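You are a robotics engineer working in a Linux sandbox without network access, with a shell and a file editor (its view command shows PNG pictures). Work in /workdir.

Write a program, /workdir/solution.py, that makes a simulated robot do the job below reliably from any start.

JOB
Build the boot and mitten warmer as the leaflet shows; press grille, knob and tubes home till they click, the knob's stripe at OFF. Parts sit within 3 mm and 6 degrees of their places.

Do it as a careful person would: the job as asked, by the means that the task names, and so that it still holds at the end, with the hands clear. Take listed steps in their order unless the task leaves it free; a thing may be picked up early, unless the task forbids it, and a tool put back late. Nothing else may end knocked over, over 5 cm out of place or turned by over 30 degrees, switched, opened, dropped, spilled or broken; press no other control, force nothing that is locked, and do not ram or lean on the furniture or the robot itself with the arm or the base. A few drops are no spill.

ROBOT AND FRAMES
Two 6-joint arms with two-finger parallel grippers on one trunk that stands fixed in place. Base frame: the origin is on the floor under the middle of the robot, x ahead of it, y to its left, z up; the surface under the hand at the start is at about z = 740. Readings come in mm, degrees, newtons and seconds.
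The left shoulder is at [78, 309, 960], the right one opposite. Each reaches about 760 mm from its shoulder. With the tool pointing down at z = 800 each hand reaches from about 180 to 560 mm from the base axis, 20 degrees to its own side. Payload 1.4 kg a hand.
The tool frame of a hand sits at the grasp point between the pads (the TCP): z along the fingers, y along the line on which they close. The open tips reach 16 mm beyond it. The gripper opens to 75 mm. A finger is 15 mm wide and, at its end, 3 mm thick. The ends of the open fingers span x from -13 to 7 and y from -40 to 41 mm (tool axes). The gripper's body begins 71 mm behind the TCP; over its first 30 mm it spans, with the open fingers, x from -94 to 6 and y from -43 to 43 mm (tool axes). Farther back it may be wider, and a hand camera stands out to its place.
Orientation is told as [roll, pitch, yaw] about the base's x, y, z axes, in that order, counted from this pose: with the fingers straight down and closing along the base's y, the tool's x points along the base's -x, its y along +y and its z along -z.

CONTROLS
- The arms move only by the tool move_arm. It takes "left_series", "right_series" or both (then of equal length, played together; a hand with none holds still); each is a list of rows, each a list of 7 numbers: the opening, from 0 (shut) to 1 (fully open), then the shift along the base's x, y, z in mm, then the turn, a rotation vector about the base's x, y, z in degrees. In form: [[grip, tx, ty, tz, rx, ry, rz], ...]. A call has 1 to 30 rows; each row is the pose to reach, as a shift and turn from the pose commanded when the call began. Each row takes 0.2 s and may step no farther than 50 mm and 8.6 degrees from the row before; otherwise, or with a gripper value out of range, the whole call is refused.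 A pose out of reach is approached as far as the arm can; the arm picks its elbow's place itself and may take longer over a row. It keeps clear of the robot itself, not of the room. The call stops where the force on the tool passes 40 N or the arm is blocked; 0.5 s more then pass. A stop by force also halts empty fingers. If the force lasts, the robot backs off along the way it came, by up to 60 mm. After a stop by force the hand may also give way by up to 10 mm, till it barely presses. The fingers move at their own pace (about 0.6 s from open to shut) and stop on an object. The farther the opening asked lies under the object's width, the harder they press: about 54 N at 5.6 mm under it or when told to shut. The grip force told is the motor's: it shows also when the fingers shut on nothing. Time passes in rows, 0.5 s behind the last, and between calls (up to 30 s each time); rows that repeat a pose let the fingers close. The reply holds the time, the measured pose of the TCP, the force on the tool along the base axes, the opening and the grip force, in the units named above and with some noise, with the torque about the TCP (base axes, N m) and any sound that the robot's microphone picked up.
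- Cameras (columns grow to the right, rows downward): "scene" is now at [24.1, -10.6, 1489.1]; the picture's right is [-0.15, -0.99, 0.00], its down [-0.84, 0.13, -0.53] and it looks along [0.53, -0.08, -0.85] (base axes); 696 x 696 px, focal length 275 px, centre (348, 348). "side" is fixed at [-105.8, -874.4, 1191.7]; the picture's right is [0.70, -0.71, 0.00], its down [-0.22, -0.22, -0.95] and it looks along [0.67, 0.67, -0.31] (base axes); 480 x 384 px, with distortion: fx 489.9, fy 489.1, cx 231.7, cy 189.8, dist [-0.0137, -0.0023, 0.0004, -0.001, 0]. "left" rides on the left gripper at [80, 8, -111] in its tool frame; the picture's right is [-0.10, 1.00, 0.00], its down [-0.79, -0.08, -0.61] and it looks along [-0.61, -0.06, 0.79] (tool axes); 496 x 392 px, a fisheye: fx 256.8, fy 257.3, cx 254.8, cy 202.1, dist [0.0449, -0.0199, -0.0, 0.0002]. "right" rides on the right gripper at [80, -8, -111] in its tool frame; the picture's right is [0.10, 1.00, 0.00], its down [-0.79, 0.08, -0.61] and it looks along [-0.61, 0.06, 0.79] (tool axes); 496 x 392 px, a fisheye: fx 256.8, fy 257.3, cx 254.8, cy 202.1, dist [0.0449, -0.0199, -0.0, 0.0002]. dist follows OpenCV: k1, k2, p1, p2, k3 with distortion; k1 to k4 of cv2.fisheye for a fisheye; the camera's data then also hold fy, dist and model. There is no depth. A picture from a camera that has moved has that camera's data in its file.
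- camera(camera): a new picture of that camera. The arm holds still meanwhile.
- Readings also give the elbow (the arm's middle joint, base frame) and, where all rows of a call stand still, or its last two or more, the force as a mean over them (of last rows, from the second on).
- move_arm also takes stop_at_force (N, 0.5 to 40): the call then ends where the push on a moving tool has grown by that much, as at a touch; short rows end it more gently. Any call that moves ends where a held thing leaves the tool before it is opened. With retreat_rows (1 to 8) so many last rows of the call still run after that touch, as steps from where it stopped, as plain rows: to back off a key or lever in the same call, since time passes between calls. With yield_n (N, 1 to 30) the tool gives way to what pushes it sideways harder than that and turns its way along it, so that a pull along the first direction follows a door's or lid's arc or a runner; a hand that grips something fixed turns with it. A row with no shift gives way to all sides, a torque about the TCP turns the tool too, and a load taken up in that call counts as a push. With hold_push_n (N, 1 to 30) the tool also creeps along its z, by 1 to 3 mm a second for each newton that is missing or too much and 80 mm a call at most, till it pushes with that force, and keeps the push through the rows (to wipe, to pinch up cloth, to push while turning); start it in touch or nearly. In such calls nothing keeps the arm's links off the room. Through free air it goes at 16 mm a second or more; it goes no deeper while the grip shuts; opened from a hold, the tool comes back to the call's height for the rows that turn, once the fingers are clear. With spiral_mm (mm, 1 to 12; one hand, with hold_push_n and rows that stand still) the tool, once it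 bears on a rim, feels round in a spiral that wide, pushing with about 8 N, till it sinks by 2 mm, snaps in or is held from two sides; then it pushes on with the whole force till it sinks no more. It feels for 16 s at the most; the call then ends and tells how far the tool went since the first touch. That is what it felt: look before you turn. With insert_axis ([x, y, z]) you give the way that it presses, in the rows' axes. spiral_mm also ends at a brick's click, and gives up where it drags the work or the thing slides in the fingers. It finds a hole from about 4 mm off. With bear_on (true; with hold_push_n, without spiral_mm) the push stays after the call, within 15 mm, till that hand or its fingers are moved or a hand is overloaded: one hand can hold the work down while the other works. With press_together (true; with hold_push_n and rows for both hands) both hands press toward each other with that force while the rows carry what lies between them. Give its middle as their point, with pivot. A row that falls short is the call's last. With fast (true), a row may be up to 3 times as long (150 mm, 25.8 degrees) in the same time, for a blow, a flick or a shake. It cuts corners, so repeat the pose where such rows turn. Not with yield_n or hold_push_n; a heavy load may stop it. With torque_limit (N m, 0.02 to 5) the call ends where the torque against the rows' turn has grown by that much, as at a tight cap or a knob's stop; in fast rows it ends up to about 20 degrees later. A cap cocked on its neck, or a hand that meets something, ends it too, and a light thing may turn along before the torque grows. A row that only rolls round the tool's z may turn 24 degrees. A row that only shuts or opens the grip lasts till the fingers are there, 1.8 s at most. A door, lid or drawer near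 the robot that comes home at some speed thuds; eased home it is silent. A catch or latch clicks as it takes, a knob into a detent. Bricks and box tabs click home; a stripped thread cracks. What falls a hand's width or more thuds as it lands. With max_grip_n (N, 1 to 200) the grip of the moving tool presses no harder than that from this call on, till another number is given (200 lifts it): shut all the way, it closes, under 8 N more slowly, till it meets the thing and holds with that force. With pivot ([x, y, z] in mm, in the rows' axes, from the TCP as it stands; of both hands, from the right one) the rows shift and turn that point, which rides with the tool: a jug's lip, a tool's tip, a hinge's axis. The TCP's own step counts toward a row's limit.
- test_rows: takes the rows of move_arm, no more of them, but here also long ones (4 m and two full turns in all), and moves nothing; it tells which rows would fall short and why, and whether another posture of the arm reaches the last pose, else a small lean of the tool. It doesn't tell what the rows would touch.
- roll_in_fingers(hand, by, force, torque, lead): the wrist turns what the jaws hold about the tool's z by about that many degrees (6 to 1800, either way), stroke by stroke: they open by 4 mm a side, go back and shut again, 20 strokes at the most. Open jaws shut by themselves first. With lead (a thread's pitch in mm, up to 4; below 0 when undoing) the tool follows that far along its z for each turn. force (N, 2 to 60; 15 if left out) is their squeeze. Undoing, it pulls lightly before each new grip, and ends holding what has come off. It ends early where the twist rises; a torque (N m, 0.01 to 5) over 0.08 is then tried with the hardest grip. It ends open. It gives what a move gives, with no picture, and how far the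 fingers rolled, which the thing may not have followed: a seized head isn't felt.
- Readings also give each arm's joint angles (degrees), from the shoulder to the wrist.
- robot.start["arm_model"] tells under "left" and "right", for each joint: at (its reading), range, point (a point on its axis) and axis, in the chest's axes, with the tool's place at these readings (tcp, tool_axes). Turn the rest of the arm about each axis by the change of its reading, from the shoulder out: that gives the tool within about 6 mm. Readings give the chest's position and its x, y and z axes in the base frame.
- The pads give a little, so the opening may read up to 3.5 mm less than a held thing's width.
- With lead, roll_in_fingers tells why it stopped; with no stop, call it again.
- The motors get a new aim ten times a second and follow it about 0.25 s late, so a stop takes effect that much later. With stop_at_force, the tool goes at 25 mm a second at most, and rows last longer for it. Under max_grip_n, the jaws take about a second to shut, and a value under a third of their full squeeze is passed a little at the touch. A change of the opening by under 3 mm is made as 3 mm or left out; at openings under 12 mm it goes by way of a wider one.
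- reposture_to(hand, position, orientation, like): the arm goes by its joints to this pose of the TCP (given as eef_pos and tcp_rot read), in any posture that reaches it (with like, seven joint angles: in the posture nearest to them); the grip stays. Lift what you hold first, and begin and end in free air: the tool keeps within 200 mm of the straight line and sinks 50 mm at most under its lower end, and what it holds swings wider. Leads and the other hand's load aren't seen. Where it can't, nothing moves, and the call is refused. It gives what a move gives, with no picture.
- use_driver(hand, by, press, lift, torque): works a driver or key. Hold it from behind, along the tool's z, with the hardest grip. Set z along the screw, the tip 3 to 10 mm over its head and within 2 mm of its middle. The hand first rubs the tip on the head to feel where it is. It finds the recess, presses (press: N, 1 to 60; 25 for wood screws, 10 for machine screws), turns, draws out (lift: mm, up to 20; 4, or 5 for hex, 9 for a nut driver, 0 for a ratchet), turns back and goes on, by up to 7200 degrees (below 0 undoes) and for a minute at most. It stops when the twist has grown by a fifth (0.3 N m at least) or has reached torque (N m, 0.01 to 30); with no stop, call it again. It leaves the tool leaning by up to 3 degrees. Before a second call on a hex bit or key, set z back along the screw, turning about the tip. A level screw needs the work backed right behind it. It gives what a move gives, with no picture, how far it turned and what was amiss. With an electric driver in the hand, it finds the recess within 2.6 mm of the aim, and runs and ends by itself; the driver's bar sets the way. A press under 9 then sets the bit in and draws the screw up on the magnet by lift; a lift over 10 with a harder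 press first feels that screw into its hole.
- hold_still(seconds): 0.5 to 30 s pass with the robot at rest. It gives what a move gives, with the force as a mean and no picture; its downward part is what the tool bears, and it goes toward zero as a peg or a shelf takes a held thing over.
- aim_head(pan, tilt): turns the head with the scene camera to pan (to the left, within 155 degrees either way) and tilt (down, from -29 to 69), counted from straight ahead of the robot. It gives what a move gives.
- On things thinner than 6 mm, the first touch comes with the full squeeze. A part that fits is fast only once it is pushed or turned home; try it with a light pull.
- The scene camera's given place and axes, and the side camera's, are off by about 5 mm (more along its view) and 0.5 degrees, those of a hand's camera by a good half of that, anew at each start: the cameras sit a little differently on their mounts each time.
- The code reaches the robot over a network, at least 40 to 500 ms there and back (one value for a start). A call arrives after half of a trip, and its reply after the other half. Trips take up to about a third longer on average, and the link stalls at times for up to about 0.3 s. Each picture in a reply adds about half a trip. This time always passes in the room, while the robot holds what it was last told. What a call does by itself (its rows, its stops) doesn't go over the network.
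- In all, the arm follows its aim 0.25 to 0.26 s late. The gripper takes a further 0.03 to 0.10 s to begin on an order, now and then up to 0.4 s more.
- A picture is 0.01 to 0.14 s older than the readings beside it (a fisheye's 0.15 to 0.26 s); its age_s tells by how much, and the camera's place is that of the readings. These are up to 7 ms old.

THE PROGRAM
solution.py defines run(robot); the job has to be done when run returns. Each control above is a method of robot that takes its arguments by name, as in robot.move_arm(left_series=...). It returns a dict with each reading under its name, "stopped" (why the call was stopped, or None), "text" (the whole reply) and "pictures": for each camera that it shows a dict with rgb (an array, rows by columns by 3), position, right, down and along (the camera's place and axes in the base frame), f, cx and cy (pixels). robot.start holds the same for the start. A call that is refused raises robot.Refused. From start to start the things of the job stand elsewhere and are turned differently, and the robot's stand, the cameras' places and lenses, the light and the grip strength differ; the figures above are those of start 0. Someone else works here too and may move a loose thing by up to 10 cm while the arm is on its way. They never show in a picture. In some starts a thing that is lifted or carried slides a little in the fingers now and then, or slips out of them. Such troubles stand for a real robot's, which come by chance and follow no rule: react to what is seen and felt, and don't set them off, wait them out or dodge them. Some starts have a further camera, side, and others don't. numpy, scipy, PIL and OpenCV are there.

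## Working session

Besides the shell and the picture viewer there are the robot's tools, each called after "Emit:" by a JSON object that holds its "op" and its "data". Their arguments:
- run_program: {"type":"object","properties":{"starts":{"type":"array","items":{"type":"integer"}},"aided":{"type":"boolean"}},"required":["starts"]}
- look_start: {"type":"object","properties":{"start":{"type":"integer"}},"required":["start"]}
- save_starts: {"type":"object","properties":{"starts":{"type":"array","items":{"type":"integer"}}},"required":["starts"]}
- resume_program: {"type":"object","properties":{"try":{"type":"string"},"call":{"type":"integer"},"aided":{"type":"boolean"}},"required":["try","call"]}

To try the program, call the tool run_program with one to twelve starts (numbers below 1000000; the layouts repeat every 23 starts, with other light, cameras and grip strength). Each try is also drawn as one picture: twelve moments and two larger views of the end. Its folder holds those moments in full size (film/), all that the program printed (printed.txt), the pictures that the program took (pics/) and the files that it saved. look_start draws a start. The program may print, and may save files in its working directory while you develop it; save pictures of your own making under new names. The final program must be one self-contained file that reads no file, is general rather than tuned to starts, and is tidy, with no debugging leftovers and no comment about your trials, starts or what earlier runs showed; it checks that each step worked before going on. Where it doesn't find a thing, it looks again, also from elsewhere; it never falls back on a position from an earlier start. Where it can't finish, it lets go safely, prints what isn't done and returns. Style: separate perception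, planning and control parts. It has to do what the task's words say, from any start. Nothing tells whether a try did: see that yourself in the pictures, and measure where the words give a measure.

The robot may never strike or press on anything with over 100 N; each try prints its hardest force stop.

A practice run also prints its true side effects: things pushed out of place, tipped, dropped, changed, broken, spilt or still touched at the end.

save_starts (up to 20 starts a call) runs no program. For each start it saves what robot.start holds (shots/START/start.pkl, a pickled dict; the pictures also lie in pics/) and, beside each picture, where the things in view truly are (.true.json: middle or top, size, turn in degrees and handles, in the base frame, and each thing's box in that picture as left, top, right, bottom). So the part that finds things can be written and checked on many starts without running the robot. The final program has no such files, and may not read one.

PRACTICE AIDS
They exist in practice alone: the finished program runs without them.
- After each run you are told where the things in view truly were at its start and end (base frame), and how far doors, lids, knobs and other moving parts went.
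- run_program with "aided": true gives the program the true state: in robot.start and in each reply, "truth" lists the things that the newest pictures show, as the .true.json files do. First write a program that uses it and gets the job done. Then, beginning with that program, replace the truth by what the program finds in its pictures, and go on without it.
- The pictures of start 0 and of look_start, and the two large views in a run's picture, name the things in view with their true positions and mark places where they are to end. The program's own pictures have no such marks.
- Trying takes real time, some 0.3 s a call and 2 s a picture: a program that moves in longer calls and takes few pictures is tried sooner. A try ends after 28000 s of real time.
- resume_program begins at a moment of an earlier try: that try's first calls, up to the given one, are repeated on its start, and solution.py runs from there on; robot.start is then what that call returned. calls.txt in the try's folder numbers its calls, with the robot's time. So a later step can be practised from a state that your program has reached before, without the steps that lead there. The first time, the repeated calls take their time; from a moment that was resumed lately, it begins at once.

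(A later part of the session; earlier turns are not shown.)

```bash
cd /workdir; cat src/g_planning.py
```

```text
# ======================================================================================
# Planning: how to take a part, where to put it down, and the way there
# ======================================================================================

PARKED = np.array([-55, 0, 92, 78, 90, 0]) * DEG
ARM_ROOM = 25.0         # kept around an arm on its way
LOOK_RISE = 30.0        # how far over a part the hand stops to look at it
SEAT_RISE = 12.0        # how far over the rim of its seat a part stops to be looked at


def rising(tool):
    """The way up from a grasp that leads along the pads."""
    closing = tool[..., :3, 1]
    return unit(UP - closing * closing[..., 2:])


def risen(tool, by):
    return shift(by * rising(tool)) @ tool


def hand_gaps(side, tools, openings, solids, growth=0.03):
    """Clearances of the hand, whose parts count as larger the farther back they are."""
    centres, radii = hand_balls(side, openings)
    radii = radii + np.clip(-growth * centres[..., 2], 0, 3)
    return clearance(apply(tools, centres), radii, solids, 20.0)


class Grasps:
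    """The ways in which the hand fits on a kind of part: tool poses in the part's frame.

    Makeshift grasps, with the fingertips or askew, only serve to move it to a better place.
    """

    def __init__(self, kind, makeshift):
        if kind in TUBES:
            rows = [grid(np.arange(-90, 91, 6), kind.holds, 0, 0, 0)]
            skews = [0, -18, 18, -36, 36]
            more = grid(np.r_[-90:-41:12, 42:91:12], kind.holds[::2], 0, skews, [3, 6])
        else:
            spins = np.arange(0, 360, 7.5) if kind is KNOB else 0
            tilts = np.arange(-40, 61, 5) if kind is KNOB else np.r_[-40:40:5, 40:91:2.5]
            rows = [grid(tilts, kind.holds, spins, 0, 0)]
            holds = [*kind.holds[-2:], *kind.holds[-1] + np.array([4, 8] * (kind in NOZZLES))]
            more = grid(tilts[tilts > 30], holds, spins, 0, 5)
        tilt, hold, spin, skew, short = np.concatenate(rows + [more] * makeshift, 1)
        poses = (shift(0, 0, hold) @ turn(0, skew * DEG) @ tool_pose(spin * DEG, tilt * DEG)
                 @ shift(0, 0, -PINCH[2] - short))
        widths = (kind.width + 26 * np.abs(np.sin(skew * DEG))) / np.cos(skew * DEG)
        openings = widths + 12 - short / 2
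        gaps = np.min([hand_gaps(side, poses, openings, kind.solids(np.eye(4)), 0)
                       for side in MIRROR], 0)
        costs = (4 / (gaps.clip(0) + 1) + (0.02 if kind in TUBES else 0.08) * (hold - hold.min())
                 + (short > 0) * (5 + short / 2 + np.abs(skew) / 6)
                 + 0.6 * (hold - kind.holds[-1]).clip(0))
        flips = turn(0, [0, np.pi] if kind in TUBES else [0])
        self.kind, self.poses = kind, (flips[:, None] @ poses[gaps > 2]).reshape(-1, 4, 4)
        self.openings, self.costs, self.sure = (np.tile(values[gaps > 2], len(flips))
                                                for values in (openings, costs, short == 0))


@dataclass(eq=False)
class Stop:
    """A pose at which a part rests, and what it costs to have a hand on it there."""
    pose: np.ndarray
    seat: Seat = None
    risk: float = 0.0               # of the part's toppling, or rolling into something
    costs: np.ndarray = None        # by hand and grasp
    frames: np.ndarray = None       # the best of the poses that look the same, by hand and grasp
    checked: bool = False           # against the things around it


@dataclass
class Move:
    """One hand takes a part, seen as lying at `start`, to `goal`."""
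    part: Thing
    cost: float
    side: str
    grasp: np.ndarray               # the tool's pose in the part's frame
    opening: float                  # the least with which the fingers pass the part
    sure: bool
    start: np.ndarray
    goal: np.ndarray
    seat: Seat


class GraspPlanner:
    RELAY_AREA = np.array([[280, -560], [680, 560]])
    RELAY_COST = 2.5
    HIGH_COST = 14.0

    def __init__(self, world, calibration):
        self.world, self.calibration = world, calibration
        self.grasps = cache(Grasps)
        self.failures = []          # tool poses at which something went wrong

    @staticmethod
    def alike(kind):
        """The turns of a part that leave it looking the same."""
        return turn(2, np.arange(0, 1 if kind is KNOB else 360, 7.5) * DEG)

    # ---- one hand on one part ----

    def obstacles(self, part):
        return [TABLE] + self.world.solids([part])

    def room_for(self, part, poses):
        """How far a part would be from all other things at some poses."""
        centres, radii = part.shape.balls()
        return clearance(apply(poses, centres), radii, self.world.solids([part]), 70.0)

    def rate(self, side, tools, openings, sure, seat, solids):
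        """The cost of having the hand at each of some poses on a part; inf where it cannot.

        With a makeshift grasp the hand may roll farther, and may brush against things.
        With no solids given, only the table is minded, and that roughly.
        """
        costs = np.full(len(tools), np.inf)
        rise = seat.depth + SEAT_RISE if seat else LOOK_RISE
        lean, roll = (np.pi - lean_of(tools)) / DEG, np.abs(tools[:, 2, 1])
        k = np.flatnonzero((lean < 78) & (roll < np.where(sure, 0.52, 0.75)))
        k = k[joint_margin(self.calibration.true_joints(side, tools[k])) > -8]
        q, raised = (self.calibration.joints(side, risen(tools[k], by)) for by in (0, rise))
        margin = np.minimum(joint_margin(q), joint_margin(raised))
        stretch = (48 - np.minimum(q, raised)[:, 2] / DEG).clip(0) / 10
        k, q, margin, stretch = (values[margin > 1] for values in (k, q, margin, stretch))
        openings, slack = (np.broadcast_to(values, len(tools))[k]
                           for values in (openings, np.where(sure, 0, 3)))
        lowest = apply(tools[k], [(7, 0, 16), (-7, 0, 16), (95, 0, -112)])[..., 2].min(1)
        gaps = np.minimum(lowest - TABLE_HEIGHT - (openings / 2 + 3) * roll[k], 20)
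        if solids and len(k):
            gaps = clearance(*self.calibration.link_balls(side, q), solids + TRUNK) - 10
            for height in (seat.recess if seat else 0, rise):
                free = gaps + slack > 1.5
                gaps[free] = np.minimum(gaps[free], hand_gaps(
                    side, risen(tools[k[free]], height), openings[free], solids + BODY_ROOM))
        leaning = ((lean[k] - 10) / 45) ** 2 * (1.0 if seat else 0.3)
        if seat:
            leaning += ((lean[k] - 54).clip(0) / 8) ** 2
        if seat and seat.on:        # seen from straight above, a nozzle hides its tube
            sight = tools[k, 2, :3] @ unit(origin(nominal_camera(side)) - PINCH)
            leaning += 3 * np.exp(-(np.arccos(sight.clip(-1, 1)) / (22 * DEG)) ** 2)
        tightness = np.where(gaps > 1.5, 10 / gaps.clip(1), 10 - 2 * gaps)
        strain = 4 / margin + stretch ** 2 + 4 * roll[k] ** 2
        costs[k] = np.where(gaps + slack > 1.5, tightness + strain + leaning, np.inf)
        for failure in self.failures if len(k) else ():
            apart = difference(failure, tools[k]) / np.repeat([25, 15 * DEG], 3)
            costs[k] += 4 * np.exp(-0.5 * (apart ** 2).sum(1))
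        return costs

    def assess(self, grasps, stop, solids):
        frames = stop.pose @ self.alike(grasps.kind)
        tools = (frames[:, None] @ grasps.poses).reshape(-1, 4, 4)
        openings, sure = np.tile(grasps.openings, len(frames)), np.tile(grasps.sure, len(frames))
        costs = np.array([self.rate(side, tools, openings, sure, stop.seat, solids)
                          for side in MIRROR])
        if solids and not stop.seat:
            k = np.flatnonzero(np.isfinite(costs).any(0))
            eyes = origin(risen(tools[k], LOOK_RISE) @ nominal_camera("left"))
            hidden = np.any([solid.hides(origin(stop.pose), eyes, 0) for solid in solids], 0)
            costs[:, k] += 3 * hidden
        costs = costs.reshape(2, len(frames), -1)
        stop.costs = costs.min(1) + grasps.costs / 2 + stop.risk / 2
        stop.frames, stop.checked = frames[costs.argmin(1)], solids is not None
        if stop.seat:
            stop.costs[:, ~grasps.sure] = np.inf
        return stop

    def widest_opening(self, side, part, tool, least):
        """An opening that leaves the fingers more room around a part, if its neighbours allow."""
        openings = np.minimum(least + np.array([0, 3, 6, 9]), FULL_OPENING)
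        gaps = hand_gaps(side, tool, openings, self.obstacles(part))
        return openings[gaps >= min(gaps[0] - 0.5, 4)].max()

    def place_for(self, side, part, grasp, stops):
        """The best pose for a part, held as it is, at one of some stops; or None."""
        solids, best = self.obstacles(part), (np.inf, None)
        for stop in stops:
            if not stop.seat and self.room_for(part, stop.pose) < 3:
                continue
            frames = stop.pose @ self.alike(part.shape)
            costs = self.rate(side, frames @ grasp, part.shape.width + 9, False, stop.seat, solids)
            option = costs.min() + stop.risk, frames[costs.argmin()]
            best = min(best, option, key=lambda option: option[0])
        return best[1]

    # ---- sequences of moves ----

    def relay_stops(self, part, as_it_leans=False):
        """Free places on the table where a part can be put down and taken anew."""
        kind = part.shape
        spins = np.arange(0, 360 if kind is KNOB else 1, 45)
        stances = list(kind.standing() @ turn(2, spins * DEG))
        if (kind in TUBES or lean_of(part.pose) > 40 * DEG) and kind.length > 2 * kind.radius:
            stances += list(kind.lying(np.arange(0, 360, 30) * DEG))
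        if as_it_leans:
            lowest = apply(part.pose, np.concatenate(kind.hulls))[:, 2].min()
            landed = shift(*-origin(part.pose)[:2], TABLE_HEIGHT - lowest) @ part.pose
            stances = turn(2, np.arange(0, 360, 30) * DEG) @ landed
        return [stop for stance in stances for stop in self.free_stops(part, stance)]

    def free_stops(self, part, stance):
        """Stops, spread over the table, at which a part in some stance is clear of all else."""
        spots = self.world.spots(self.RELAY_AREA, 20, 40)
        poses, (centres, radii) = shift(spots) @ stance, part.shape.balls()
        room = np.minimum(self.room_for(part, poses),
                          (self.world.inset(apply(poses, centres)) - radii).min(1) - 25)
        risks = 40 / room.clip(1) - 0.5 + 12 * (part.shape in TUBES) * stance[2, 2]
        chosen = []
        for k in np.argsort(-room + 0.05 * np.linalg.norm(spots - [400, 0, 0], axis=1)):
            if room[k] > 15 and all(np.linalg.norm(spots[k] - spots[j]) > 85 for j in chosen):
                chosen.append(k)
        return [Stop(poses[k], risk=risks[k]) for k in chosen[:14]]

    def seat_stops(self, grasps, seats, solids):
        """Stops at some seats; one that would hamper the filling of another costs more."""
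        def ease(stop):
            costs = np.sort(stop.costs.min(0)[grasps.sure].clip(0, 20))
            return costs[:len(costs) // 2].mean()

        stops = [self.assess(grasps, Stop(self.world.goal(seat), seat), solids) for seat in seats]
        harms = [sum(ease(self.assess(grasps, Stop(other.pose, other.seat),
                                      solids + grasps.kind.solids(stop.pose))) - ease(other)
                     for other in stops if other is not stop) for stop in stops]
        for stop, harm in zip(stops, harms):
            stop.costs += 1.5 * (harm - min(harms))
        return stops

    def cheapest_chain(self, first, relays, ends):
        """The cheapest list of stops from the first to an end, over three relays at most."""
        best, chains = (np.inf, None), [(0.0, [first])]
        for _ in range(4 if relays else 1):
            taking = np.array([cost + chain[-1].costs.ravel() for cost, chain in chains])
            costs, sources, longer = taking.min(0), taking.argmin(0), []
            for stop in ends + relays:
                totals = costs + stop.costs.ravel()
                longer.append((totals.min(), chains[sources[totals.argmin()]][1] + [stop]))
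            best = min([best] + longer[:len(ends)], key=lambda option: option[0])
            chains = [(cost + self.RELAY_COST, chain) for cost, chain in longer[len(ends):]]
        return best

    def chain_move(self, part, seats, grasps):
        """The first move of the best way into one of some seats, or, with none, to a free place."""
        solids = self.obstacles(part)
        first = self.assess(grasps, Stop(part.pose), solids)
        if not np.isfinite(first.costs).any():
            return None
        ends = self.seat_stops(grasps, seats, solids)
        cost, chain = self.cheapest_chain(first, [], ends)
        least = first.costs.min() + min((end.costs.min() for end in ends), default=0)
        if cost > least + self.RELAY_COST + 3:
            places = [self.assess(grasps, stop, None) for stop in self.relay_stops(part)
                      if seats or np.linalg.norm(origin(stop.pose) - origin(part.pose)) > 100]
            relays, ends = (places, ends) if seats else ([], places)
            while True:
                cost, chain = self.cheapest_chain(first, relays, ends)
                unchecked = [stop for stop in chain or () if not stop.checked]
                if not unchecked:
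                    break
                self.assess(grasps, unchecked[0], solids)
        return chain and self.move_between(part, cost, grasps, first, chain[1])

    @staticmethod
    def move_between(part, cost, grasps, first, second):
        hand, k = np.unravel_index((first.costs + second.costs).argmin(), first.costs.shape)
        return Move(part, cost, list(MIRROR)[hand], grasps.poses[k], grasps.openings[k],
                    grasps.sure[k], first.frames[hand, k], second.frames[hand, k], second.seat)

    def next_move(self, parts, seats):
        """The best first move that gets one of some parts nearer to a seat; or None."""
        moves = []
        for makeshift in (False, True):
            if all(move.cost > self.HIGH_COST for move in moves):
                grasps = self.grasps(parts[0].shape, makeshift)
                moves += filter(None, (self.chain_move(part, seats, grasps) for part in parts))
        return min(moves, key=lambda move: move.cost, default=None)

    def clearing_move(self, part):
        """A move that takes the nearest loose neighbour, if it can be had, away from a part."""
        centres, radii = part.shape.balls()

        def gap(other):
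            return clearance(apply(part.pose, centres), radii, other.solids(), 99.0)

        others = [other for other in self.world.loose()
                  if other is not part and other.pose is not None and gap(other) < 70]
        moves = (self.next_move([other], []) for other in sorted(others, key=gap))
        return next(filter(None, moves), None)

    def drawing_stroke(self, side, part):
        """A stroke with which a finger, laid flat on a far part, draws it nearer; or None.

        It is told as the tool's first and last pose, and the part's last.  A squat part is drawn
        along by its far rim; a tube rolls under the finger, and goes half as far as that.
        """
        kind, axis = part.shape, part.pose[:3, 2]
        rolls = kind in TUBES and abs(axis[2]) < 0.1
        slides = kind.length < 2 * kind.radius and axis[2] > 0.9
        outwards = (origin(part.pose) - shoulder(side)) * [1, 1, 0]
        away = (outwards - (outwards @ axis) * axis) * [1, 1, 0]
        if np.linalg.norm(outwards) < 660 or np.linalg.norm(away) < 400 or not (rolls or slides):
            return None
        length, dip, skew, roll = grid(np.arange(14, 45, 5), np.arange(6, 31, 6),
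                                       np.arange(-40, 41, 10), [-90, 90])
        if rolls:
            tips = turn(1, dip * DEG) @ shift(length, 0, kind.radius + 3)
        else:
            tips = shift(kind.width / 2, 0, kind.length / 2) @ turn(1, dip * DEG) @ shift(7, 0, 3)
        starts = (shift(origin(part.pose)) @ turn(2, np.arctan2(away[1], away[0]) + skew * DEG)
                  @ tips @ tool_pose(0, FINGER_LEVEL) @ turn(2, roll * DEG) @ shift(0, 0, -16))
        gains = (length - 6) * np.cos(skew * DEG)
        ways = -gains[:, None] * unit(away)
        ends, arrivals = shift(ways * (1 + rolls)) @ starts, shift(ways) @ part.pose
        tools = np.array([shift(0, 0, LOOK_RISE) @ starts, starts, ends])
        q, solids = self.calibration.joints(side, tools), self.obstacles(part)
        gaps = np.min([*hand_gaps(side, tools, 0, solids), self.room_for(part, arrivals),
                       *clearance(*self.calibration.link_balls(side, q), solids)], 0)
        margins = joint_margin(q).min(0)
        merits = gains + dip * (-0.3 if rolls else 0.3) - 60 / gaps.clip(1) - 15 / margins.clip(1)
        k = np.flatnonzero((gaps > 5) & (margins > 1))
        return np.array([starts, ends, arrivals])[:, k[merits[k].argmax()]] if len(k) else None

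    def righting_move(self, part):
        """A grasp on a part in its seat, with which to press or turn it; None if there is none."""
        grasps, goal = self.grasps(part.shape, False), self.world.goal(part.seat)
        first, second = (self.assess(grasps, Stop(pose, part.seat), self.obstacles(part))
                         for pose in (spun_like(goal, part.pose), goal))
        cost = (first.costs + second.costs).min()
        return self.move_between(part, cost, grasps, first, second) if np.isfinite(cost) else None


class PathPlanner:
    def __init__(self, world, calibration):
        self.world, self.calibration = world, calibration
        self.random = np.random.default_rng(0)

    # ---- ways through the air ----

    def arm_gaps(self, side, q, opening, load):
        """Clearances of a whole arm in several postures; the load is a part and its grasp."""
        centres, radii = hand_balls(side, opening)
        solids = [TABLE] + TRUNK + self.world.solids([load[0]] if load else [])
        if load:
            inner, sizes = load[0].shape.balls()
            centres, radii = np.r_[centres, apply(inverse(load[1]), inner)], np.r_[radii, sizes]
        hand = apply(self.calibration.tool(side, q), centres)
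        return np.minimum(clearance(hand, radii, solids + BODY_ROOM, 70.0),
                          clearance(*self.calibration.link_balls(side, q), solids, 70.0))

    @staticmethod
    def travel_of(q0, q1):
        """Roughly how far, in mm, the hand gets between postures."""
        return np.linalg.norm((q1 - q0) * [550, 450, 400, 280, 220, 130], axis=-1)

    def postures_along(self, q0, q1):
        return np.linspace(q0, q1, int(self.travel_of(q0, q1) / 10) + 2)

    def escape(self, side, q, opening, load):
        """Postures along the straight way that best takes the hand from a tight place."""
        tool = self.calibration.tool(side, q)
        back = -tool[:3, 2]
        ways = unit([rising(tool), rising(tool) + back, back, back * [1, 1, 0.2], UP])
        lengths = np.arange(0, 121, 8)
        postures = self.calibration.joints(side, shift(ways[:, None] * lengths[:, None]) @ tool)
        gaps, margins = self.arm_gaps(side, postures, opening, load), joint_margin(postures)
        fine = margins > min(margins[0, 0] - 0.1, 1)
        fine &= gaps > np.maximum.accumulate(gaps, 1) - 1.5
        merits = np.where(np.logical_and.accumulate(fine, 1),
                          np.minimum(gaps, ARM_ROOM) - 0.05 * lengths, -np.inf)
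        way, last = np.unravel_index(merits.argmax(), merits.shape)
        return [q] + list(postures[way, 1:last + 1])

    def route(self, side, start, goal, opening, load=None):
        """Postures along a free way between two, and the clearance at each; or None."""
        out, back = (self.escape(side, q, opening, load) for q in (start, goal))
        ends = np.array([out[-1], back[-1]])
        end_gaps = self.arm_gaps(side, ends, opening, load)

        def is_free(room, q0, q1):
            q = self.postures_along(q0, q1)
            needed = (end_gaps - 1.5 + 0.12 * self.travel_of(q[:, None], ends)).min(1)
            return (self.arm_gaps(side, q, opening, load) > np.minimum(needed, room)).all()

        for room in ARM_ROOM / np.array([1, 2, 4]):
            direct = is_free(room, *ends)
            corners = list(ends) if direct else self.explore(*ends, partial(is_free, room))
            if corners:
                corners = out[:-1] + corners + back[-2::-1]
                q = np.concatenate(list(map(self.postures_along, corners, corners[1:])))
                return q, self.arm_gaps(side, q, opening, load)
        return None

    def explore(self, start, goal, is_free):
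        """Grows random trees from both postures until they meet; returns the way's corners."""
        trees = [[[start]], [[goal]]]
        for attempt in range(300):
            mine, other = trees[attempt % 2], trees[1 - attempt % 2]
            aim = mine[0][0] + self.random.uniform(0, 0.6) * (other[0][0] - mine[0][0])
            aim = aim + self.random.normal([0, -22, 3, 10, 0, 0], [15, 15, 18, 18, 15, 20]) * DEG
            aim = np.clip(aim, JOINT_LOW + 5 * DEG, JOINT_HIGH - 5 * DEG)
            branch = min(mine, key=lambda way: self.travel_of(way[-1], aim))
            share = min(1, self.random.uniform(40, 250) / self.travel_of(branch[-1], aim))
            new = branch[-1] + share * (aim - branch[-1])
            if is_free(branch[-1], new):
                mine.append(branch + [new])
                meeting = min(other, key=lambda way: self.travel_of(way[-1], new))
                if is_free(new, meeting[-1]):
                    way = mine[-1] + meeting[::-1]
                    return self.shortened(way[::-1] if attempt % 2 else way, is_free)
        return None

    @staticmethod
    def shortened(way, is_free):
        corners, k = [way[0]], 0
        while k < len(way) - 1:
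            k = next(j for j in range(len(way) - 1, k, -1) if j == k + 1 or is_free(way[k], way[j]))
            corners.append(way[k])
        return corners

    # ---- places to look from ----

    def viewpoints(self, side, target, distances, room, off_axis=14):
        """Free postures from which the hand's camera has a point in the open half of its view."""
        heading, tilt, roll, distance = grid(np.arange(-140, 141, 20), np.arange(-38, 63, 11),
                                             [-25, 0, 25], distances)
        sight = nominal_camera(side) @ turn(0, off_axis * DEG) @ shift(0, 0, distance)
        tools = turn(2, heading * DEG) @ turn(0, roll * DEG) @ tool_pose(0, tilt * DEG)
        tools = shift(target - origin(tools @ sight)) @ tools
        q = self.calibration.joints(side, tools)
        q = q[joint_margin(q) > 5]
        return q[self.arm_gaps(side, q, FULL_OPENING, None) > room] if len(q) else q

    def viewpoint(self, side, thing, near, unlike=()):
        """A posture, near a given one, with a clear and steep view of a thing; or None.

        It keeps away from the postures in `unlike`, and the hand stays over all loose parts.
        """
        target = origin(thing.pose)
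        q = self.viewpoints(side, target, (220, 260, 310, 370), 45)
        q = q[origin(self.calibration.tool(side, q))[:, 2] > TABLE_HEIGHT + 110] if len(q) else q
        if not len(q):
            return None
        eyes = origin(self.calibration.hand_camera(side, q, 0))
        costs = (0.5 * self.travel_of(q, near) + 400 * (1 - unit(eyes - target)[:, 2])
                 + np.linalg.norm(eyes - target, axis=1))
        for other in unlike:
            costs += 400 * np.exp(-(self.travel_of(q, other) / 150) ** 2)
        points = np.concatenate([solid.corners()[::3] for solid in thing.solids()])
        solids = self.world.solids([thing])
        best = np.argsort(costs)[:40]
        hidden = [np.any([solid.hides(eye, points, -1) for solid in solids], 0).mean()
                  for eye in eyes[best]]
        return q[best[(costs[best] + 500 * np.array(hidden)).argmin()]]

    def side_view(self, side, tube, near, unlike):
        """A posture with a close view of both ends of a tube from the side; or None."""
        target = origin(tube.pose)
        q = np.concatenate([self.viewpoints(side, target, (135, 150, 165, 180, 200, 230), 16, angle)
                            for angle in (14, 27)])
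        if not len(q):
            return None
        cameras = self.calibration.hand_camera(side, q, 0)
        way = origin(cameras) - target
        reach = tube.shape.length / 2 + 6
        ends = apply(inverse(cameras) @ tube.pose, [-reach * UP, reach * UP])
        off_middle = np.abs(np.arctan2(ends[..., 1], ends[..., 2]) / DEG + 20.5).max(1)
        costs = (np.linalg.norm(way, axis=1) + 100 * (1 - unit(way)[:, 2])
                 + 100 * np.abs(unit(way) @ tube.pose[:3, 2]) + 0.05 * self.travel_of(q, near)
                 + 40 * (off_middle - 18).clip(0))
        for other in unlike:
            costs += 100 * np.exp(-(self.travel_of(q, other) / 100) ** 2)
        return q[costs.argmin()]
```

```bash
cd /workdir; sed -n 436,456p runs/045_start423/calls.txt | cut -c1-400; cd dev; cat pic.py; python pic.py 2 1.4 045_start423:435,439,448,452
```

```text
436 839.8 s move_arm
437 841.6 s move_arm
438 842.7 s hold_still
439 842.8 s camera
440 846.1 s move_arm
441 847.7 s move_arm
442 848.7 s move_arm
443 850.1 s move_arm
444 854.3 s move_arm
445 854.5 s camera
446 860.2 s move_arm
447 861.3 s hold_still
448 861.4 s camera
449 868.1 s move_arm
450 869.9 s move_arm
451 871.0 s hold_still
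452 871.1 s camera
453 872.8 s move_arm
454 876.4 s move_arm
455 876.5 s camera
456 880.0 s move_arm
import sys;sys.path.insert(0,'/workdir/dev')
from util import *
# usage: pic.py cols scale run:n,n ...
ims=[];sc=float(sys.argv[2])
for a in sys.argv[3:]:
    r,ns=a.split(':');C=calls(r)
    for n in map(int,ns.split(',')):
        name,kw,rep=C[n];im=rep['pictures'][kw['camera']]['rgb'][:,:,::-1]
        im=(255*(im/255.)**.8).astype(np.uint8)
        if kw['camera']!='scene': im=im[::-1,::-1]
        im=cv2.resize(im,None,fx=sc,fy=sc,interpolation=cv2.INTER_CUBIC);cv2.putText(im,f'{r} {n}',(3,14),0,.5,(0,255,255));ims.append(im)
tile(ims,int(sys.argv[1]),'/workdir/view/a.png')
```

```bash
cd /workdir; cat src/c_kit.py
```

```text
# ======================================================================================
# Model of the kit
# ======================================================================================

TABLE_HEIGHT = 740.0
TABLE = Solid(shift(700, 0, TABLE_HEIGHT - 100), (900, 1200, 100))
WORK_AREA = np.array([[180.0, -760.0], [1000.0, 760.0]])      # where things are looked for


class Shape:
    """A body made of convex pieces, each given by points whose hull it is."""

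    def __init__(self, colour, hulls, seeds):
        self.colour, self.hulls = colour, hulls
        self.seeds = np.stack(grid([-seeds, 0, seeds], [-seeds, 0, seeds], 0), -1)

    def outwards(self, points, directions, eye):
        return unit(np.cross(points - eye, directions))

    def core(self, pose, outline):
        """Points that are seen well within the outline."""
        return (outline[::2] + origin(pose)) / 2

    def contours(self, pose, eye):
        """Like the outline, with any edges that show within it."""
        return self.outline(pose, eye)

    def outline(self, pose, eye, count=120):
        """Points on the outline as an eye sees it, and its direction there, anticlockwise."""
        along = unit(origin(pose) - eye)
        across = unit(np.cross(along, [0.01, 1, 0.02]))
        axes = np.array([across, np.cross(across, along), along]).T

        def flatten(points):
            local = (points - eye) @ axes
            return local[:, :2] / np.maximum(local[:, 2:], 1)

        loops = []
        for hull in self.hulls:
            points = apply(pose, hull)
            order = cv2.convexHull(np.float32(1000 * flatten(points)), returnPoints=False)[:, 0]
            loops.append(points[np.r_[order, order[0]]])
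        flats = [flatten(loop) for loop in loops]
        lengths = [np.r_[0, np.cumsum(np.linalg.norm(np.diff(f, axis=0), axis=1))] for f in flats]
        step = max(length[-1] for length in lengths) / count
        points, directions = [], []
        for loop, length in zip(loops, lengths):
            at = np.interp(np.arange(step / 2, length[-1], step), length, np.arange(len(loop)))
            k = at.astype(int)
            way = loop[k + 1] - loop[k]
            spots = loop[k] + (at - k)[:, None] * way
            outside = np.ones(len(k), bool)
            for other, flat in zip(loops, flats):
                if other is not loop:
                    normals = unit(np.diff(flat, axis=0)[:, ::-1] * [1, -1])
                    beyond = ((flatten(spots)[:, None] - flat[:-1]) * normals).sum(-1).max(1)
                    outside &= beyond > step / 4
            points.append(spots[outside])
            directions.append(unit(way[outside]))
        return np.concatenate(points), np.concatenate(directions)


class Block(Shape):
    """A box that stands on the table, with its origin in the middle of its top."""

    def __init__(self, colour, size, clutter=0.0):
        self.half, self.clutter = np.array(size) / 2, clutter
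        self.top = TABLE_HEIGHT + size[2]
        super().__init__(colour, [Solid(shift(0, 0, -self.half[2]), self.half).corners()], 20)

    def solids(self, pose):
        """The box, and a bar for the pegs or other clutter along its top."""
        box = Solid(pose @ shift(0, 0, -self.half[2]), self.half)
        bar = Solid(pose, (self.half[0] - 22, 13, self.clutter))
        return [box, bar] if self.clutter else [box]

    def stances(self):
        return shift(0, 0, self.top) @ turn(2, np.arange(0, 180, 5) * DEG)

    def on_table(self, pose):
        return shift(*origin(pose)[:2], self.top) @ turn(2, heading_of(pose))


class Plate(Block):
    """A block that is known by the outline of its lid and of the holes (x, y, radius) in it."""

    def __init__(self, colour, size, lid, holes):
        super().__init__(colour, size)
        self.lid = lid
        corners = np.array([(1, -1, 0), (1, 1, 0), (-1, 1, 0), (-1, -1, 0)]) * self.half
        points, directions = [], []
        for a, b in zip(corners, np.roll(corners, -1, 0)):
            points.append(np.linspace(a, b, int(np.linalg.norm(b - a) / 5))[1:-1])
            directions.append(np.tile(unit(b - a), (len(points[-1]), 1)))
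        self.outer_count = sum(map(len, points))
        for x, y, radius in holes:
            points.append([x, y, 0] + radius * spokes(40))
            directions.append(np.cross(spokes(40), UP))
        self.points, self.directions = np.concatenate(points), np.concatenate(directions)

    def outline(self, pose, eye, count=120):
        every = 1 if count > 100 else 4
        return apply(pose, self.points[::every]), self.directions[::every] @ pose[:3, :3].T

    def contours(self, pose, eye):
        """Where the lid's side shows, its lower edge counts; the upper one only if well apart."""
        way = apply(inverse(pose), [eye]) - self.points
        ahead = (way * np.cross(self.directions, UP)).sum(1)
        lower = (ahead > 0) & (np.arange(len(way)) < self.outer_count)
        upper = ~lower | (self.lid * ahead > 0.05 * (way ** 2).sum(1))
        points = np.r_[self.points[upper], self.points[lower] - self.lid * UP]
        directions = np.r_[self.directions[upper], self.directions[lower]]
        return apply(pose, points), directions @ pose[:3, :3].T

    def outwards(self, points, directions, eye):
        return np.cross(directions, UP)

    def core(self, pose, outline):
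        return apply(pose, np.c_[np.arange(-140, 141, 20), np.full(15, 5), np.zeros(15)])

    def stances(self):
        return shift(0, 0, self.top) @ turn(2, np.arange(0, 360, 5) * DEG)


class Tent(Shape):
    """A folded card that stands on the table, with its origin in the middle of its front."""

    def __init__(self, colour, width, height, lean):
        self.half, self.lean = np.array([0, width / 2, height / 2]), lean
        super().__init__(colour, [Solid(np.eye(4), self.half).corners()], 40)

    def solids(self, pose):
        return [Solid(pose @ shift(45, 0, 0), self.half + [52, 8, 8])]

    def stances(self):
        return (turn(2, np.arange(-45, 46, 3) * DEG)
                @ shift(0, 0, TABLE_HEIGHT + self.half[2] * np.cos(self.lean)) @ turn(1, self.lean))


def turned_points(profile):
    """Points on rings about the z axis, one ring for each (radius, height)."""
    return np.concatenate([r * spokes(48) + z * UP for r, z in profile])


class Kind(Shape):
    """A turned part, its origin halfway up its axis.

    Each profile lists (radius, height) of a convex piece; `holds` are the heights at which
    the pads may take it, and `width` is its diameter there.
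    """

    def __init__(self, name, colour, profiles, width, holds):
        self.name, self.width = name, width
        self.length = max(z for profile in profiles for _, z in profile)
        self.radius = max(r for profile in profiles for r, _ in profile)
        self.holds = np.array(holds) - self.length / 2
        self.profiles = [np.array(profile, float) - [0, self.length / 2] for profile in profiles]
        super().__init__(colour, [turned_points(profile) for profile in self.profiles], 5)

    def solids(self, pose):
        return [Solid(pose @ shift(0, 0, (p[0, 1] + p[-1, 1]) / 2),
                      (p[:, 0].max(), (p[-1, 1] - p[0, 1]) / 2)) for p in self.profiles]

    def balls(self):
        """Centres and radii of balls that fill the part."""
        balls = []
        for profile in self.profiles:
            radius, low, high = profile[:, 0].max(), profile[0, 1], profile[-1, 1]
            r = min(radius, (high - low) / 2, 8)
            for z, a in zip(*grid(np.linspace(low + r, high - r, int((high - low) / 16) + 1),
                                  np.arange(8) * np.pi / 4)):
                balls.append(((radius - r) * np.cos(a), (radius - r) * np.sin(a), z, r))
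        return np.array(balls)[:, :3], np.array(balls)[:, 3]

    def standing(self):
        return shift(0, 0, TABLE_HEIGHT + self.length / 2)

    def lying(self, headings):
        return shift(0, 0, TABLE_HEIGHT + self.radius) @ turn(2, headings) @ turn(1, np.pi / 2)

    def stances(self):
        """How the part is laid out at first, over the origin."""
        return self.standing()[None]

    def fallen_stances(self):
        return self.lying(np.arange(0, 360 if self.length > 2 * self.radius else 0, 10) * DEG)


class Tube(Kind):
    """Its ends look alike but for a small chamfer at the foot, and only the foot clicks."""

    BORE = 13.0
    SQUARE_END = ((15.7, 0), (15.7, 24))
    FOOT = ((14.2, 0), (15.7, 3.3), (15.7, 24))

    def __init__(self, name, colour, length, holds):
        super().__init__(name, colour, [[(15.8, 0), (15.8, length)]], 31.5, holds)

    def stances(self):
        return shift(0, 0, 2) @ self.lying(np.arange(0, 180, 7.5) * DEG)

    def fallen_stances(self):
        return self.standing()[None]

    def contours(self, pose, eye):
        """The outline, the near mouth, and what shows of the far mouth through it."""
        points, directions = self.outline(pose, eye)
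        eye = apply(inverse(pose), [eye])[0]
        if abs(eye[2]) < self.length / 2 + 0.25 * np.hypot(eye[0], eye[1]):
            return points, directions
        sense = np.sign(eye[2])
        near, far = (self.BORE * spokes(60) + end * self.length / 2 * UP for end in (sense, -sense))
        through = far + (eye - far) * self.length / (abs(eye[2]) + self.length / 2)
        shown = np.hypot(through[:, 0], through[:, 1]) < self.BORE - 1.5
        round_it = sense * np.cross(spokes(60), UP) @ pose[:3, :3].T
        return (np.concatenate([points, apply(pose, near), apply(pose, far[shown])]),
                np.concatenate([directions, round_it, round_it[shown]]))


SPIGOT = [(11, 0), (12, 2), (12, 18)]
IMPELLER = Kind("impeller", "yellow", [[(21.8, 0), (21.8, 3), (18, 8)], [(6.8, 6), (6.8, 26)]],
                13, [20, 23])
GRILLE = Kind("grille", "teal", [[(22.5, 0), (24, 2), (24, 7)], [(27.7, 6.5), (27.7, 21)]],
              55, [13, 16, 18.5])
KNOB = Kind("knob", "red", [[(15.6, 0), (15.6, 17), (13.6, 19)]], 31, [11, 14, 16.5])
CARTRIDGE = Kind("cartridge", "dark", [[(11.6, 0), (12.85, 2), (12.85, 40)]], 25, [31, 34, 37])
SHORT_TUBE = Tube("short tube", "grey", 90, [45, 57, 69, 80])
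LONG_TUBE = Tube("long tube", "dark", 135, [68, 84, 99, 113, 125])
MITTEN = Kind("mitten nozzle", "blue",
              [SPIGOT, [(17.2, 17.5), (17.4, 34), (14.2, 62), (12.5, 70), (9.4, 75), (4.5, 78)]],
              34, [28, 36, 44, 53])
BOOT = Kind("boot nozzle", "orange",
            [SPIGOT, [(16, 17.5), (19.7, 22), (22.3, 28), (22.9, 44), (21.1, 56), (17.2, 64),
                      (10.5, 67), (2, 68.6)]], 45, [34, 40, 46, 53])
TUBES, NOZZLES = (SHORT_TUBE, LONG_TUBE), (MITTEN, BOOT)

WELL, SHAFT = (-95.0, -34.0), (105.0, -34.0)
CARTRIDGE_HOLES = [(-20.0, -34.0), (36.0, -34.0)]
MIDDLE_SOCKETS = [(-37.0, 38.0), (37.0, 38.0)]
OUTER_SOCKETS = [(-111.0, 38.0), (111.0, 38.0)]
BASE = Plate("white", (298, 147.8, 55), 20,
             [(*WELL, 24.4)] + [(*hole, 13.05) for hole in CARTRIDGE_HOLES]
             + [(*hole, 15.9) for hole in MIDDLE_SOCKETS + OUTER_SOCKETS])
TUBE_BOARD = Block("pine", (250, 70, 12), clutter=14)
NOZZLE_RACK = Block("pine", (250, 70, 18))
LEAFLET = Tent("white", 420, 301, 30.5 * DEG)


@dataclass(eq=False)
class Seat:
    """The place of one part; heights count from the base's top."""
    kind: Kind
    spot: tuple
    bottom: float           # of the part when it is home
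    depth: float            # how far it sinks from where it first can touch
    clicks: bool = False
    on: "Seat" = None       # the seat of the part that carries it
    recess: float = 0.0     # how far the fingertips may follow the part into the base

    def pose(self):
        """In the base's frame; the knob's stripe, its x axis, points to OFF."""
        return shift(*self.spot, self.bottom + self.kind.length / 2) @ turn(2, np.pi / 2)


def leaflet_steps():
    """The seats in the leaflet's order; those within one list may be filled in any order."""
    short = [Seat(SHORT_TUBE, spot, -20, 20, True) for spot in MIDDLE_SOCKETS]
    long = [Seat(LONG_TUBE, spot, -20, 20, True) for spot in OUTER_SOCKETS]
    return [[Seat(IMPELLER, WELL, -20, 20, recess=14)],
            [Seat(GRILLE, WELL, -6, 6, True)],
            [Seat(KNOB, SHAFT, 1, 11, True)],
            [Seat(CARTRIDGE, spot, -20, 20) for spot in CARTRIDGE_HOLES],
            short, [Seat(MITTEN, tube.spot, 53, 17, on=tube) for tube in short],
            long, [Seat(BOOT, tube.spot, 98, 17, on=tube) for tube in long]]


@dataclass(eq=False)
class Thing:
    """One thing in the room; its pose is None while nobody knows where it is."""
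    shape: Shape
    pose: np.ndarray = None
    doubt: np.ndarray = None        # the covariance of its pose, once measured from close by
    last_place: np.ndarray = None   # where it was before it was lost
    seat: Seat = None
    held: bool = False
    clicked: bool = False
    foot_odds: float = 0.0          # log odds that a tube's foot is where its pose has it

    def solids(self):
        return self.shape.solids(self.pose)

    def rest_at(self, pose, seat=None):
        self.pose, self.seat, self.doubt, self.held, self.clicked = pose, seat, None, False, False

    def weigh_ends(self, evidence):
        """Adds to the odds for a tube's foot, and turns its pose round if they go against it."""
        self.foot_odds += evidence
        if self.foot_odds < 0:
            self.pose, self.foot_odds = self.pose @ turn(0, np.pi), -self.foot_odds

    def lose(self):
        if self.pose is not None:
            self.last_place = origin(self.pose)
        self.rest_at(None)


class World:
    """What is believed about the things on the table."""

    def __init__(self, steps):
        self.base = Thing(BASE)
        self.parts = [Thing(seat.kind) for step in steps for seat in step]
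        self.fixtures = [Thing(LEAFLET), Thing(NOZZLE_RACK), Thing(TUBE_BOARD)]
        self.table_edge = None          # corners of the table top, anticlockwise

    def inset(self, points):
        """How far some points lie within the table's edge."""
        inset = np.full(points.shape[:-1], np.inf)
        if self.table_edge is not None:
            for a, b in zip(self.table_edge, np.roll(self.table_edge, -1, 0)):
                inset = np.minimum(inset, (points[..., :2] - a) @ unit([a[1] - b[1], b[0] - a[0]]))
        return inset

    def spots(self, area, step, inset=0.0):
        """A grid over an area (two corners) of the table, at height 0."""
        spots = np.stack(grid(*(np.arange(a, b + 1, step) for a, b in area.T), 0), -1)
        return spots[self.inset(spots) > inset]

    def raised(self, spots):
        """The same spots, set on top of the base or the boards where these lie."""
        spots = spots.copy()
        for thing in self.known(self.parts):
            if isinstance(thing.shape, Block):
                local = np.abs(apply(inverse(thing.pose), spots))
                spots[(local < thing.shape.half)[:, :2].all(1), 2] = thing.shape.top - TABLE_HEIGHT
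        return spots

    def resting(self, tube, pose):
        """How a tube that lies near a pose must rest on table and boards, with a covariance."""
        way, along = unit(pose[:3, 2] * [1, 1, 0]), np.linspace(0, tube.length / 2, 16)[1:, None]
        rests = []
        for middle in origin(pose) * [1, 1, 0] + np.r_[[0 * UP], 8 * spokes(6)]:
            back, front = (self.raised(middle + sense * along * way)[:, 2:] for sense in (-1, 1))
            slopes = (front.T - back) / (along + along.T)
            heights = back + slopes * along
            rests.append((heights.max(), slopes.flat[heights.argmax()]))
        (height, slope), (height_spread, slope_spread) = np.mean(rests, 0), np.std(rests, 0)
        pose = aligned(pose, way + slope * UP)
        pose[2, 3] = TABLE_HEIGHT + tube.radius + height
        pitch_spread = 0.01 + 1.5 * slope_spread + 0.15 * abs(slope)
        pitching = pitch_spread * np.r_[0, 0, 0, np.cross(way, UP)]
        doubt = variances((8, 8, 0.6 + 1.5 * height_spread), (0, 0, 4))
        return pose, doubt + np.outer(pitching, pitching)

    def over_base(self, points):
        return (np.abs(apply(inverse(self.base.pose), points)) < BASE.half)[:, :2].all(1)

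    def known(self, without=()):
        return [thing for thing in [self.base] + self.fixtures + self.parts
                if thing.pose is not None and thing not in without]

    def loose(self, kind=None):
        return [part for part in self.parts
                if part.seat is None and not part.held and kind in (None, part.shape)]

    def part_in(self, seat):
        return next((part for part in self.parts if seat and part.seat is seat), None)

    def riders(self, carrier):
        return [part for part in self.parts if part.seat and part.seat.on is carrier.seat]

    def solids(self, without=()):
        solids = [solid for thing in self.known(without) for solid in thing.solids()]
        bare_shaft = not any(part.seat for part in self.parts if part.shape is KNOB)
        if self.base.pose is not None and bare_shaft:
            solids.append(Solid(self.base.pose @ shift(*SHAFT, 6), (3, 6)))
        return solids

    def place_base(self, pose):
        """Moves the base, and with it all that is built in."""
        for part in self.parts:
            if part.seat:
                part.pose = pose @ inverse(self.base.pose) @ part.pose
        self.base.pose = pose

    def at_off(self, knob):
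        return abs(wrap(heading_of(knob.pose) - heading_of(self.goal(knob.seat)))) < 3 * DEG

    def is_home(self, part):
        """Whether a part in its seat has clicked if it should, and points to OFF if it should."""
        return ((part.clicked or not part.seat.clicks)
                and (part.shape is not KNOB or self.at_off(part)))

    def goal(self, seat):
        """The pose that a part is to have in a seat."""
        carrier = self.part_in(seat.on)
        if carrier is None:
            return self.base.pose @ seat.pose()
        return carrier.pose @ inverse(seat.on.pose()) @ seat.pose()
```

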